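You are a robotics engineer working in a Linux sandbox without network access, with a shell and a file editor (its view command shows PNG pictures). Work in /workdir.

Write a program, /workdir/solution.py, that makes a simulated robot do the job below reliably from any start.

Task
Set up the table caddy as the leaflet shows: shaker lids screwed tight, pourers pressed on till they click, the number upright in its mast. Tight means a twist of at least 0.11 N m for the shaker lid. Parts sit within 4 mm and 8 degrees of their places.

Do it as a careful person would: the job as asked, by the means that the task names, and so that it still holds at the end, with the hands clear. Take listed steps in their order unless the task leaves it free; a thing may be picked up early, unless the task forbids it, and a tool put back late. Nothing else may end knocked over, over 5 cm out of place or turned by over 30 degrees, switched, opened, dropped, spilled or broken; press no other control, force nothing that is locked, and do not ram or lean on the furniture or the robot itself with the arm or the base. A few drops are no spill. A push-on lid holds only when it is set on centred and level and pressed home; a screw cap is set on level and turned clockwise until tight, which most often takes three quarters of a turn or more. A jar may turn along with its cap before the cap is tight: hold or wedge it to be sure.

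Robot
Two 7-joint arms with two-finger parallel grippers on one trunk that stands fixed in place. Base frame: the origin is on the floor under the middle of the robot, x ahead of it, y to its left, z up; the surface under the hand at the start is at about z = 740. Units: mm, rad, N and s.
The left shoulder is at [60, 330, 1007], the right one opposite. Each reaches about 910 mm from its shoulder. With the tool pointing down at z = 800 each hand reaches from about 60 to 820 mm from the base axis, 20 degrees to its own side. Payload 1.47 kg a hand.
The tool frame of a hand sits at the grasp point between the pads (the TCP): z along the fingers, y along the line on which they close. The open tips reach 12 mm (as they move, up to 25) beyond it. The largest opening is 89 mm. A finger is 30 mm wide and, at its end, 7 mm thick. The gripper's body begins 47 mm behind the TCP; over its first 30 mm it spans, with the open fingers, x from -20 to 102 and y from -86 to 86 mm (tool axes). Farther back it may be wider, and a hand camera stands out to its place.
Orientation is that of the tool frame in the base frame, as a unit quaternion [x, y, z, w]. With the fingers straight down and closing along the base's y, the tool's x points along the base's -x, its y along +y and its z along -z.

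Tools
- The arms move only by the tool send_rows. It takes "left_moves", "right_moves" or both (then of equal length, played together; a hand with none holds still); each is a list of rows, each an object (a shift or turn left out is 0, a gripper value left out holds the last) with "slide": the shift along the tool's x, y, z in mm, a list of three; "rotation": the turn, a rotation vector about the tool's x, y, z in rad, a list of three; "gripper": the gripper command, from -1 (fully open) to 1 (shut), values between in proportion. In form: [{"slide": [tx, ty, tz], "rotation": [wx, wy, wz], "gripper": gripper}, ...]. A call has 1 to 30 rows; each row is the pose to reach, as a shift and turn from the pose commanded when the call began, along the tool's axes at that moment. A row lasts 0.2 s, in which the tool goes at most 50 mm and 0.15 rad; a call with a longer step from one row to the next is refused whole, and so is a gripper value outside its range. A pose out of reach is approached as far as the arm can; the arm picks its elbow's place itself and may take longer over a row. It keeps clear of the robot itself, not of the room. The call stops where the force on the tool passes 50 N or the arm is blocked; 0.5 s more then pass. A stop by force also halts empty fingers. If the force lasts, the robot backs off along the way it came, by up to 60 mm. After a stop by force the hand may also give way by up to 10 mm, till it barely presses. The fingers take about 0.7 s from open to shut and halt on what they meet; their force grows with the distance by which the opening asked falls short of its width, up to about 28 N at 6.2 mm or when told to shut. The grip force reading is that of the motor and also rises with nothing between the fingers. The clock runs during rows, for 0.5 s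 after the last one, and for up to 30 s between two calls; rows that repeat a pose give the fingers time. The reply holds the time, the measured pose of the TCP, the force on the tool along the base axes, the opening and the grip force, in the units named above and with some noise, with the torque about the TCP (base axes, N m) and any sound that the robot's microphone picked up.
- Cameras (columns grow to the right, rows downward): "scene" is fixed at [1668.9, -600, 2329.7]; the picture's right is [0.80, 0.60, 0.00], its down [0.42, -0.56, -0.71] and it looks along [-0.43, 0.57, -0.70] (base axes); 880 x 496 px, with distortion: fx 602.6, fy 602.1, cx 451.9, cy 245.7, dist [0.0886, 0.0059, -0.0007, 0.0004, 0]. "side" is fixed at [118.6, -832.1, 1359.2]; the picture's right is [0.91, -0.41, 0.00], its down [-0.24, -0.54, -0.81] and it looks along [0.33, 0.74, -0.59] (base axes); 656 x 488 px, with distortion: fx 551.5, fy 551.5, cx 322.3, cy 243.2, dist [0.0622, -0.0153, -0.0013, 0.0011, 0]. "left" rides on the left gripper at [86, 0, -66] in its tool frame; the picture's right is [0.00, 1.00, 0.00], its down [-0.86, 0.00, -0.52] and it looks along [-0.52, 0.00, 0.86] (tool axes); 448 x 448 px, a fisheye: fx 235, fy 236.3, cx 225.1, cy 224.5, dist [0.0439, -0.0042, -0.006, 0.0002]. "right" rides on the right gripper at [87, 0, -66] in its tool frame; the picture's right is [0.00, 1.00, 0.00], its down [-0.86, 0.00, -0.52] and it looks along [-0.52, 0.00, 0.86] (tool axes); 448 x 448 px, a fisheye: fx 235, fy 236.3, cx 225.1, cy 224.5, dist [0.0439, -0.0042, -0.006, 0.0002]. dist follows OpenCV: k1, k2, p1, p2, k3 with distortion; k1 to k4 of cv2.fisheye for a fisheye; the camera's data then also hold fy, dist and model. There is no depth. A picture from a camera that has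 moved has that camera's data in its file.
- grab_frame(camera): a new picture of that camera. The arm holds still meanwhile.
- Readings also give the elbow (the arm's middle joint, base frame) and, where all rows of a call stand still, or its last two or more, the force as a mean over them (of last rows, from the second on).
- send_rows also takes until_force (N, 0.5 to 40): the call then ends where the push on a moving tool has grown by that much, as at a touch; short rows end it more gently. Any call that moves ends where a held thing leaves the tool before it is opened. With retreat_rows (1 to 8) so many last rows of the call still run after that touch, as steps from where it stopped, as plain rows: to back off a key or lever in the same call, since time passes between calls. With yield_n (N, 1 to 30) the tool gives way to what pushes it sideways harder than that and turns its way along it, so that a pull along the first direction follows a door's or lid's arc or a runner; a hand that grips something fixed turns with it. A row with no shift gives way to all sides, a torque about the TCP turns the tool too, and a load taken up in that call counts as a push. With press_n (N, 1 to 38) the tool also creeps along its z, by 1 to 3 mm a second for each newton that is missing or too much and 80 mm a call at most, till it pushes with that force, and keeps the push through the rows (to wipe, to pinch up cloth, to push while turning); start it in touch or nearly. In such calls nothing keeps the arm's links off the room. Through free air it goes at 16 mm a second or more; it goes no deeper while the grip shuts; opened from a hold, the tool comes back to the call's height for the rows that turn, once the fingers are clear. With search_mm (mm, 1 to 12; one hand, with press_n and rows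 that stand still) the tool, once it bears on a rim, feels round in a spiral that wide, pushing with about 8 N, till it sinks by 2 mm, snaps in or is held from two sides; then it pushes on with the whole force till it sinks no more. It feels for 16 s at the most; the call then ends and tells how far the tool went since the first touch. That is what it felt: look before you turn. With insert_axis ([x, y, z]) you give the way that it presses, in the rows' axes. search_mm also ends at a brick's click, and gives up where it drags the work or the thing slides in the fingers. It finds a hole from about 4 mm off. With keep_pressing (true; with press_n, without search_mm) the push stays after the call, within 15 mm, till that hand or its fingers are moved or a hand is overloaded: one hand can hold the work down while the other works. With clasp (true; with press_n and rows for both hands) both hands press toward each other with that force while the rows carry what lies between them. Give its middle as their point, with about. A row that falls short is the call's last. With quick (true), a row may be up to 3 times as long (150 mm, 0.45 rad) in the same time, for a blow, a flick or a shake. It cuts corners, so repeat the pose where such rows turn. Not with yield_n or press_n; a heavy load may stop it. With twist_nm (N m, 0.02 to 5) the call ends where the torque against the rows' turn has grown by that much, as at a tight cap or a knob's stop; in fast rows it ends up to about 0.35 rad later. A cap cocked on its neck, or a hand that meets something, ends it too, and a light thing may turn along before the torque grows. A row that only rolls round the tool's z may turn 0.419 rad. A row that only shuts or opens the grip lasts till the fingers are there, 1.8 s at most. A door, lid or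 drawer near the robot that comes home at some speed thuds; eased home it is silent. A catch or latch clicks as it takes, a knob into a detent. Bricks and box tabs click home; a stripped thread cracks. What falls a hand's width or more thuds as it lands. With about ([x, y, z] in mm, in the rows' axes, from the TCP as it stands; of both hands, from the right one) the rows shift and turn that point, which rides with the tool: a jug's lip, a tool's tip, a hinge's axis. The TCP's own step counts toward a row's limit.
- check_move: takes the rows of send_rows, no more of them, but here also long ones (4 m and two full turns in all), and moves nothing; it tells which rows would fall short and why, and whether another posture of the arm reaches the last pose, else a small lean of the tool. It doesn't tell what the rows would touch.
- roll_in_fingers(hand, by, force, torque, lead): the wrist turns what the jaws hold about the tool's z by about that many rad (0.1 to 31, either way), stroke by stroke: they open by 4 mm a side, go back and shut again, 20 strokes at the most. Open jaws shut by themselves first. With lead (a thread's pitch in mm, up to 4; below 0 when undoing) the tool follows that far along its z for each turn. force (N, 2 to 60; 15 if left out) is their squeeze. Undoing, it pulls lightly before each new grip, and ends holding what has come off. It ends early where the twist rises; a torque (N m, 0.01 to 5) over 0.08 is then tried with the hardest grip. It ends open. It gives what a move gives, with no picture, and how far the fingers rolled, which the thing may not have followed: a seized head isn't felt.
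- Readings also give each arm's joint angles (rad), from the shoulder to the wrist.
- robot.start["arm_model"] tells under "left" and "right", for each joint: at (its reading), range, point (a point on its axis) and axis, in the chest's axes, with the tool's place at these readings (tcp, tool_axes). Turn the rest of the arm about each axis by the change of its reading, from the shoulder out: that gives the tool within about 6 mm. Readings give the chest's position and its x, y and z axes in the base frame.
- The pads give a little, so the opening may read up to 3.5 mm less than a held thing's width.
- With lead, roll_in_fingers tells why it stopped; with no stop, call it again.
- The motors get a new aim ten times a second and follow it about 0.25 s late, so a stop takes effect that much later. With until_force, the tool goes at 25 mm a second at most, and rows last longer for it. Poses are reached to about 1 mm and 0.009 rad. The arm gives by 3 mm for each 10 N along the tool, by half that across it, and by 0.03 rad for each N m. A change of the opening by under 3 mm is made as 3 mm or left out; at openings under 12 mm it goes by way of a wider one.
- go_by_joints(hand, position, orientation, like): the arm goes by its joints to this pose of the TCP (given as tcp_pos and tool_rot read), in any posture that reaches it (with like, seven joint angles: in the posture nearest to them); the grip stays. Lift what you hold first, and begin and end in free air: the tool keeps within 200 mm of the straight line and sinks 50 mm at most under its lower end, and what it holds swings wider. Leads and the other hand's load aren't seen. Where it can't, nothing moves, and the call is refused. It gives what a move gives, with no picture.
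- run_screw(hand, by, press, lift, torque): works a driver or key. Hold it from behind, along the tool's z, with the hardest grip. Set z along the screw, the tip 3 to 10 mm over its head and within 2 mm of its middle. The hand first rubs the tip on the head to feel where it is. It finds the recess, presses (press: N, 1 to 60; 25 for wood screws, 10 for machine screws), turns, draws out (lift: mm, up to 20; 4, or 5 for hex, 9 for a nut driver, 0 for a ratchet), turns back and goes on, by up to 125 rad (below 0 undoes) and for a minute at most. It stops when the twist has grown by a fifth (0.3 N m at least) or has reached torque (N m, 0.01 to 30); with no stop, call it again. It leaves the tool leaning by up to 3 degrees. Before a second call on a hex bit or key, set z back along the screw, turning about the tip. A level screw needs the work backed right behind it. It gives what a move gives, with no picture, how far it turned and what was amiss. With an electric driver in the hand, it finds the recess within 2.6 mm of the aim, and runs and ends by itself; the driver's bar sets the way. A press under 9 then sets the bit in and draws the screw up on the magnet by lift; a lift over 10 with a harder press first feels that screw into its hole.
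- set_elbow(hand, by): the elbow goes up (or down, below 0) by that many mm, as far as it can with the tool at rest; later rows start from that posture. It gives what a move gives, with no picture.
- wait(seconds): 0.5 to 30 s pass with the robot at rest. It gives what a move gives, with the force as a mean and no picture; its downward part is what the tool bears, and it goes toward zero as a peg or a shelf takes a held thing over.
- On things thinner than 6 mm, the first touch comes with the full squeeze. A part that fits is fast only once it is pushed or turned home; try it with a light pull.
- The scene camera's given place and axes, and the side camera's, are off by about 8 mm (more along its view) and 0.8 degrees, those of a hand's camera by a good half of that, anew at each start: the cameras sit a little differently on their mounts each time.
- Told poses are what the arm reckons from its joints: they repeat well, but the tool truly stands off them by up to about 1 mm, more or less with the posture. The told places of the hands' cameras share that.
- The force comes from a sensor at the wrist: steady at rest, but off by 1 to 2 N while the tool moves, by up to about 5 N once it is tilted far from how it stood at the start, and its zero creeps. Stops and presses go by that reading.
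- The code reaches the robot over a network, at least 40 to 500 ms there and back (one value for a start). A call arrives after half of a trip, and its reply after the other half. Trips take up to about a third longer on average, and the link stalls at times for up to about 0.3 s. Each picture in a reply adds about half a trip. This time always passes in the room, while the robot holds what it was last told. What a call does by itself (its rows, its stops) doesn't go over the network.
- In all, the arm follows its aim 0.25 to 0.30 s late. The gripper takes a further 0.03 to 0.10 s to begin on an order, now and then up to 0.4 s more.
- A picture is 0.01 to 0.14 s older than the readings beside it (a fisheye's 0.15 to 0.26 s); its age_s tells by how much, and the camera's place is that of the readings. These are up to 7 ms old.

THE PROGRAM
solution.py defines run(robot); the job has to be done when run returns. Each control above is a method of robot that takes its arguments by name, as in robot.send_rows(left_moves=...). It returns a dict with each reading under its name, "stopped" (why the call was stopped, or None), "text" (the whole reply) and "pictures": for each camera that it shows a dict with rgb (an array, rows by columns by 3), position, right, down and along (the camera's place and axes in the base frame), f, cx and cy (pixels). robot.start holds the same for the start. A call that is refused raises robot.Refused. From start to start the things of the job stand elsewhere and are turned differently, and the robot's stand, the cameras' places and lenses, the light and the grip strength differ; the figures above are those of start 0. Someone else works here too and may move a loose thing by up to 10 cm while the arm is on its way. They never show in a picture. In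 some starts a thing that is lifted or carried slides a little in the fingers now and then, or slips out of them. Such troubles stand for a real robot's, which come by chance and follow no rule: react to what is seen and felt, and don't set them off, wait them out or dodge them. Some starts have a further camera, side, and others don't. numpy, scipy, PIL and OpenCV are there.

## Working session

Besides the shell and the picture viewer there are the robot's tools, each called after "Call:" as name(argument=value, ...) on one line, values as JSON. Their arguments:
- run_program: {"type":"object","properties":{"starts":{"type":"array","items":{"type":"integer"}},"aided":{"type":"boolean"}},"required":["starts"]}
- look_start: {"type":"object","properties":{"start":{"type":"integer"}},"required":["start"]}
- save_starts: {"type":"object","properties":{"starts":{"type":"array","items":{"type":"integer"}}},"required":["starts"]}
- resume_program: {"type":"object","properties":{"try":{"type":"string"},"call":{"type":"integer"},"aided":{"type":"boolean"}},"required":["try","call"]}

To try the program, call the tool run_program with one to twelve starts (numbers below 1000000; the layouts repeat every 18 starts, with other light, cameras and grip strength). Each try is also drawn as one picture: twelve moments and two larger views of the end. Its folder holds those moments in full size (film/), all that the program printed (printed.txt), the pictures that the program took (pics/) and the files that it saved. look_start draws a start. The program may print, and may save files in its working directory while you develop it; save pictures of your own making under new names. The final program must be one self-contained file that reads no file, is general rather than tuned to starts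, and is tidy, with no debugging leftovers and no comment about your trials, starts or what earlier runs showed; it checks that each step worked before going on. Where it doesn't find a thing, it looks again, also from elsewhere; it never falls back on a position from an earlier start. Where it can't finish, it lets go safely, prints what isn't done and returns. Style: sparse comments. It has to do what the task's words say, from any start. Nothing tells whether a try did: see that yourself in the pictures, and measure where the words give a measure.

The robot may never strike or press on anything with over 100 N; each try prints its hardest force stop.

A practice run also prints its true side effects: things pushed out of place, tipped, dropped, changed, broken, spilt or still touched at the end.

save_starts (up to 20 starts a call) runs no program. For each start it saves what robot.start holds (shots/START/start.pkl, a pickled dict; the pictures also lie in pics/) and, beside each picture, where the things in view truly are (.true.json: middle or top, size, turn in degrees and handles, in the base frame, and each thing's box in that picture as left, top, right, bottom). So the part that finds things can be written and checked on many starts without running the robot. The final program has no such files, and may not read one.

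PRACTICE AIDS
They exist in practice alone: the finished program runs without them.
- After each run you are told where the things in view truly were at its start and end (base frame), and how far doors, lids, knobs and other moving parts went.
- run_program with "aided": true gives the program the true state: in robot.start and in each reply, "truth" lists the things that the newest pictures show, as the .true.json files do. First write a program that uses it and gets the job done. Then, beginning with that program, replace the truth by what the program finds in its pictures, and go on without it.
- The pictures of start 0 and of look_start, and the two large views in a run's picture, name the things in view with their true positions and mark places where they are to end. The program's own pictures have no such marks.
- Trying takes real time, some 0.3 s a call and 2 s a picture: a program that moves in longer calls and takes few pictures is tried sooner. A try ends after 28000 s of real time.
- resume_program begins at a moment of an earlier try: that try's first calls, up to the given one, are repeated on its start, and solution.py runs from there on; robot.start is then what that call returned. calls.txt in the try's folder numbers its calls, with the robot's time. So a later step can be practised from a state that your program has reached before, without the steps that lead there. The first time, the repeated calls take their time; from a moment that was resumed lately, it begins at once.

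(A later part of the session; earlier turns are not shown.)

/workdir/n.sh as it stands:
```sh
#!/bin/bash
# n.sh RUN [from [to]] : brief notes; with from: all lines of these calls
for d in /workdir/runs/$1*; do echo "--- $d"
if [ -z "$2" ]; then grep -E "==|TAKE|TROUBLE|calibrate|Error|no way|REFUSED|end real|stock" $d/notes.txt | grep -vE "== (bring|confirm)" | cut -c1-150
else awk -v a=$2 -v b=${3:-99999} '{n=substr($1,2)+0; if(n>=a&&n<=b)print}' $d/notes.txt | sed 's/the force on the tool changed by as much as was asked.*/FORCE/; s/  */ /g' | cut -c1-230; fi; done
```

Call:
run_program(starts=[0,1,3], aided=true)

```text
start 0: the program ran to its end; ended at 1301 s after 729 calls; force stops 0; side effects: none; picture: runs/025_start0/film.png
truly, at the start (base frame, mm): table caddy middle [349.0, -108.0, 756.0], turned 173.0 degrees; cheese shaker middle [357.0, 268.0, 777.0], turned 34.0 degrees; chili shaker middle [524.0, 119.0, 777.0], turned 66.0 degrees; herb shaker middle [332.0, 129.0, 777.0], turned -65.0 degrees; oil cruet middle [370.0, 25.0, 793.0], turned 67.0 degrees; vinegar cruet middle [510.0, -9.0, 793.0], turned -47.0 degrees; number mast middle [503.0, -245.0, 815.0], turned -96.0 degrees; table number card middle [494.0, -330.0, 776.0], turned -96.0 degrees; shaker lid middle [322.0, -335.0, 749.0], turned -35.0 degrees; shaker lid middle [577.0, -235.0, 749.0], turned 84.0 degrees; shaker lid middle [410.0, -291.0, 749.0], turned -101.0 degrees; pourer middle [300.0, -265.0, 755.0], turned 7.0 degrees; pourer middle [383.0, -478.0, 755.0], turned 168.0 degrees; caddy leaflet middle [692.0, 30.0, 873.0], turned -88.0 degrees; number holder middle [499.0, -290.0, 751.0], turned -96.0 degrees
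truly, at the end (base frame, mm): table caddy middle [351.0, -104.0, 756.0], turned 173.0 degrees; cheese shaker middle [424.0, -78.0, 785.0], turned 143.0 degrees; chili shaker middle [356.0, -69.0, 785.0], turned 52.0 degrees; herb shaker middle [288.0, -62.0, 785.0], turned -64.0 degrees; oil cruet middle [370.0, 25.0, 793.0], turned 67.0 degrees; vinegar cruet middle [510.0, -9.0, 793.0], turned -47.0 degrees; number mast middle [503.0, -245.0, 815.0], turned -96.0 degrees; table number card middle [494.0, -330.0, 776.0], turned -96.0 degrees; shaker lid middle [322.0, -335.0, 749.0], turned -35.0 degrees; shaker lid middle [424.0, -78.0, 819.0], turned 33.0 degrees; shaker lid middle [410.0, -291.0, 749.0], turned -101.0 degrees; pourer middle [300.0, -265.0, 755.0], turned 7.0 degrees; pourer middle [383.0, -478.0, 755.0], turned 168.0 degrees; portion collar middle [340.0, 480.0, 746.0], turned -90.0 degrees; portion collar middle [340.0, 545.0, 746.0], turned -90.0 degrees; pump knob middle [440.0, 435.0, 751.0], turned -90.0 degrees
Trying again: the lid does not get tight
Trying again: not found: lid
Trying again: not found: lid
Trying again: not found: lid
Not done: lid tight on the cheese
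Not done: lid tight on the chili
Not done: lid tight on the herbs
Not done: oil cruet in its well
Not done: vinegar cruet in its well
Not done: pourer clicked onto the oil
Not done: pourer clicked onto the vinegar
Not done: mast in its socket
Not done: number card in the mast

start 1: the program ran to its end; ended at 1110 s after 764 calls; force stops 0; side effects: none; picture: runs/025_start1/film.png
truly, at the start (base frame, mm): table caddy middle [629.0, -37.0, 756.0], turned -91.0 degrees; cheese shaker middle [749.0, -54.0, 777.0], turned 104.0 degrees; chili shaker middle [596.0, 263.0, 777.0], turned 101.0 degrees; herb shaker middle [720.0, 145.0, 777.0], turned 130.0 degrees; oil cruet middle [488.0, -92.0, 793.0], turned 13.0 degrees; vinegar cruet middle [559.0, 170.0, 793.0], turned -119.0 degrees; number mast middle [722.0, -267.0, 815.0], turned -110.0 degrees; table number card middle [693.0, -346.0, 776.0], turned -110.0 degrees; shaker lid middle [441.0, 86.0, 749.0], turned -144.0 degrees; shaker lid middle [574.0, -315.0, 749.0], turned 63.0 degrees; shaker lid middle [483.0, -210.0, 749.0], turned -44.0 degrees; pourer middle [466.0, -442.0, 755.0], turned -171.0 degrees; pourer middle [572.0, -199.0, 755.0], turned -145.0 degrees; number holder middle [707.0, -309.0, 751.0], turned -110.0 degrees
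truly, at the end (base frame, mm): table caddy middle [632.0, -37.0, 756.0], turned -92.0 degrees; cheese shaker middle [600.0, 34.0, 785.0], turned -47.0 degrees; chili shaker middle [598.0, -36.0, 785.0], turned 100.0 degrees; herb shaker middle [595.0, -103.0, 785.0], turned 109.0 degrees; oil cruet middle [488.0, -92.0, 793.0], turned 13.0 degrees; vinegar cruet middle [559.0, 170.0, 793.0], turned -119.0 degrees; number mast middle [722.0, -267.0, 815.0], turned -110.0 degrees; table number card middle [693.0, -346.0, 776.0], turned -110.0 degrees; shaker lid middle [600.0, 34.0, 819.0], turned -86.0 degrees; shaker lid middle [574.0, -315.0, 749.0], turned 63.0 degrees; shaker lid middle [483.0, -210.0, 749.0], turned -44.0 degrees; pourer middle [466.0, -442.0, 755.0], turned -171.0 degrees; pourer middle [572.0, -199.0, 755.0], turned -145.0 degrees; portion collar middle [540.0, 480.0, 746.0], turned -90.0 degrees; portion collar middle [540.0, 545.0, 746.0], turned -90.0 degrees; guide bush middle [550.0, 620.0, 747.0], turned -90.0 degrees
Trying again: the lid does not get tight
Trying again: not found: lid
Trying again: not found: lid
Trying again: not found: lid
Not done: lid tight on the cheese
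Not done: lid tight on the chili
Not done: lid tight on the herbs
Not done: oil cruet in its well
Not done: vinegar cruet in its well
Not done: pourer clicked onto the oil
Not done: pourer clicked onto the vinegar
Not done: mast in its socket
Not done: number card in the mast

start 3: the program ran to its end; ended at 1333 s after 794 calls; force stops 0; side effects: none; picture: runs/025_start3/film.png
truly, at the start (base frame, mm): table caddy middle [498.0, -48.0, 756.0], turned 88.0 degrees; cheese shaker middle [489.0, 168.0, 777.0], turned 15.0 degrees; chili shaker middle [412.0, 196.0, 777.0], turned -75.0 degrees; herb shaker middle [283.0, 123.0, 777.0], turned 125.0 degrees; oil cruet middle [359.0, 62.0, 793.0], turned 22.0 degrees; vinegar cruet middle [310.0, 210.0, 793.0], turned 14.0 degrees; number mast middle [505.0, -220.0, 815.0], turned -90.0 degrees; table number card middle [505.0, -305.0, 776.0], turned -90.0 degrees; shaker lid middle [330.0, -439.0, 749.0], turned -76.0 degrees; shaker lid middle [376.0, -269.0, 749.0], turned 50.0 degrees; shaker lid middle [328.0, -33.0, 749.0], turned 146.0 degrees; pourer middle [269.0, -279.0, 755.0], turned -43.0 degrees; pourer middle [627.0, -269.0, 755.0], turned 25.0 degrees; number holder middle [505.0, -265.0, 751.0], turned -90.0 degrees; caddy leaflet middle [688.0, 18.0, 873.0], turned -91.0 degrees
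truly, at the end (base frame, mm): table caddy middle [503.0, -49.0, 756.0], turned 89.0 degrees; cheese shaker middle [536.0, -116.0, 785.0], turned 78.0 degrees; chili shaker middle [537.0, -49.0, 785.0], turned -94.0 degrees; herb shaker middle [538.0, 18.0, 785.0], turned 105.0 degrees; oil cruet middle [359.0, 62.0, 793.0], turned 22.0 degrees; vinegar cruet middle [310.0, 210.0, 793.0], turned 14.0 degrees; number mast middle [505.0, -220.0, 815.0], turned -90.0 degrees; table number card middle [505.0, -305.0, 776.0], turned -90.0 degrees; shaker lid middle [330.0, -439.0, 749.0], turned -76.0 degrees; shaker lid middle [536.0, -116.0, 819.0], turned -107.0 degrees; shaker lid middle [328.0, -33.0, 749.0], turned 146.0 degrees; pourer middle [269.0, -279.0, 755.0], turned -43.0 degrees; pourer middle [627.0, -269.0, 755.0], turned 25.0 degrees; portion collar middle [340.0, 480.0, 746.0], turned -90.0 degrees; portion collar middle [340.0, 545.0, 746.0], turned -90.0 degrees; pump knob middle [440.0, 435.0, 751.0], turned -90.0 degrees
Trying again: the lid does not get tight
Trying again: not found: lid
Trying again: not found: lid
Trying again: not found: lid
Not done: lid tight on the cheese
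Not done: lid tight on the chili
Not done: lid tight on the herbs
Not done: oil cruet in its well
Not done: vinegar cruet in its well
Not done: pourer clicked onto the oil
Not done: pourer clicked onto the vinegar
Not done: mast in its socket
Not done: number card in the mast
```

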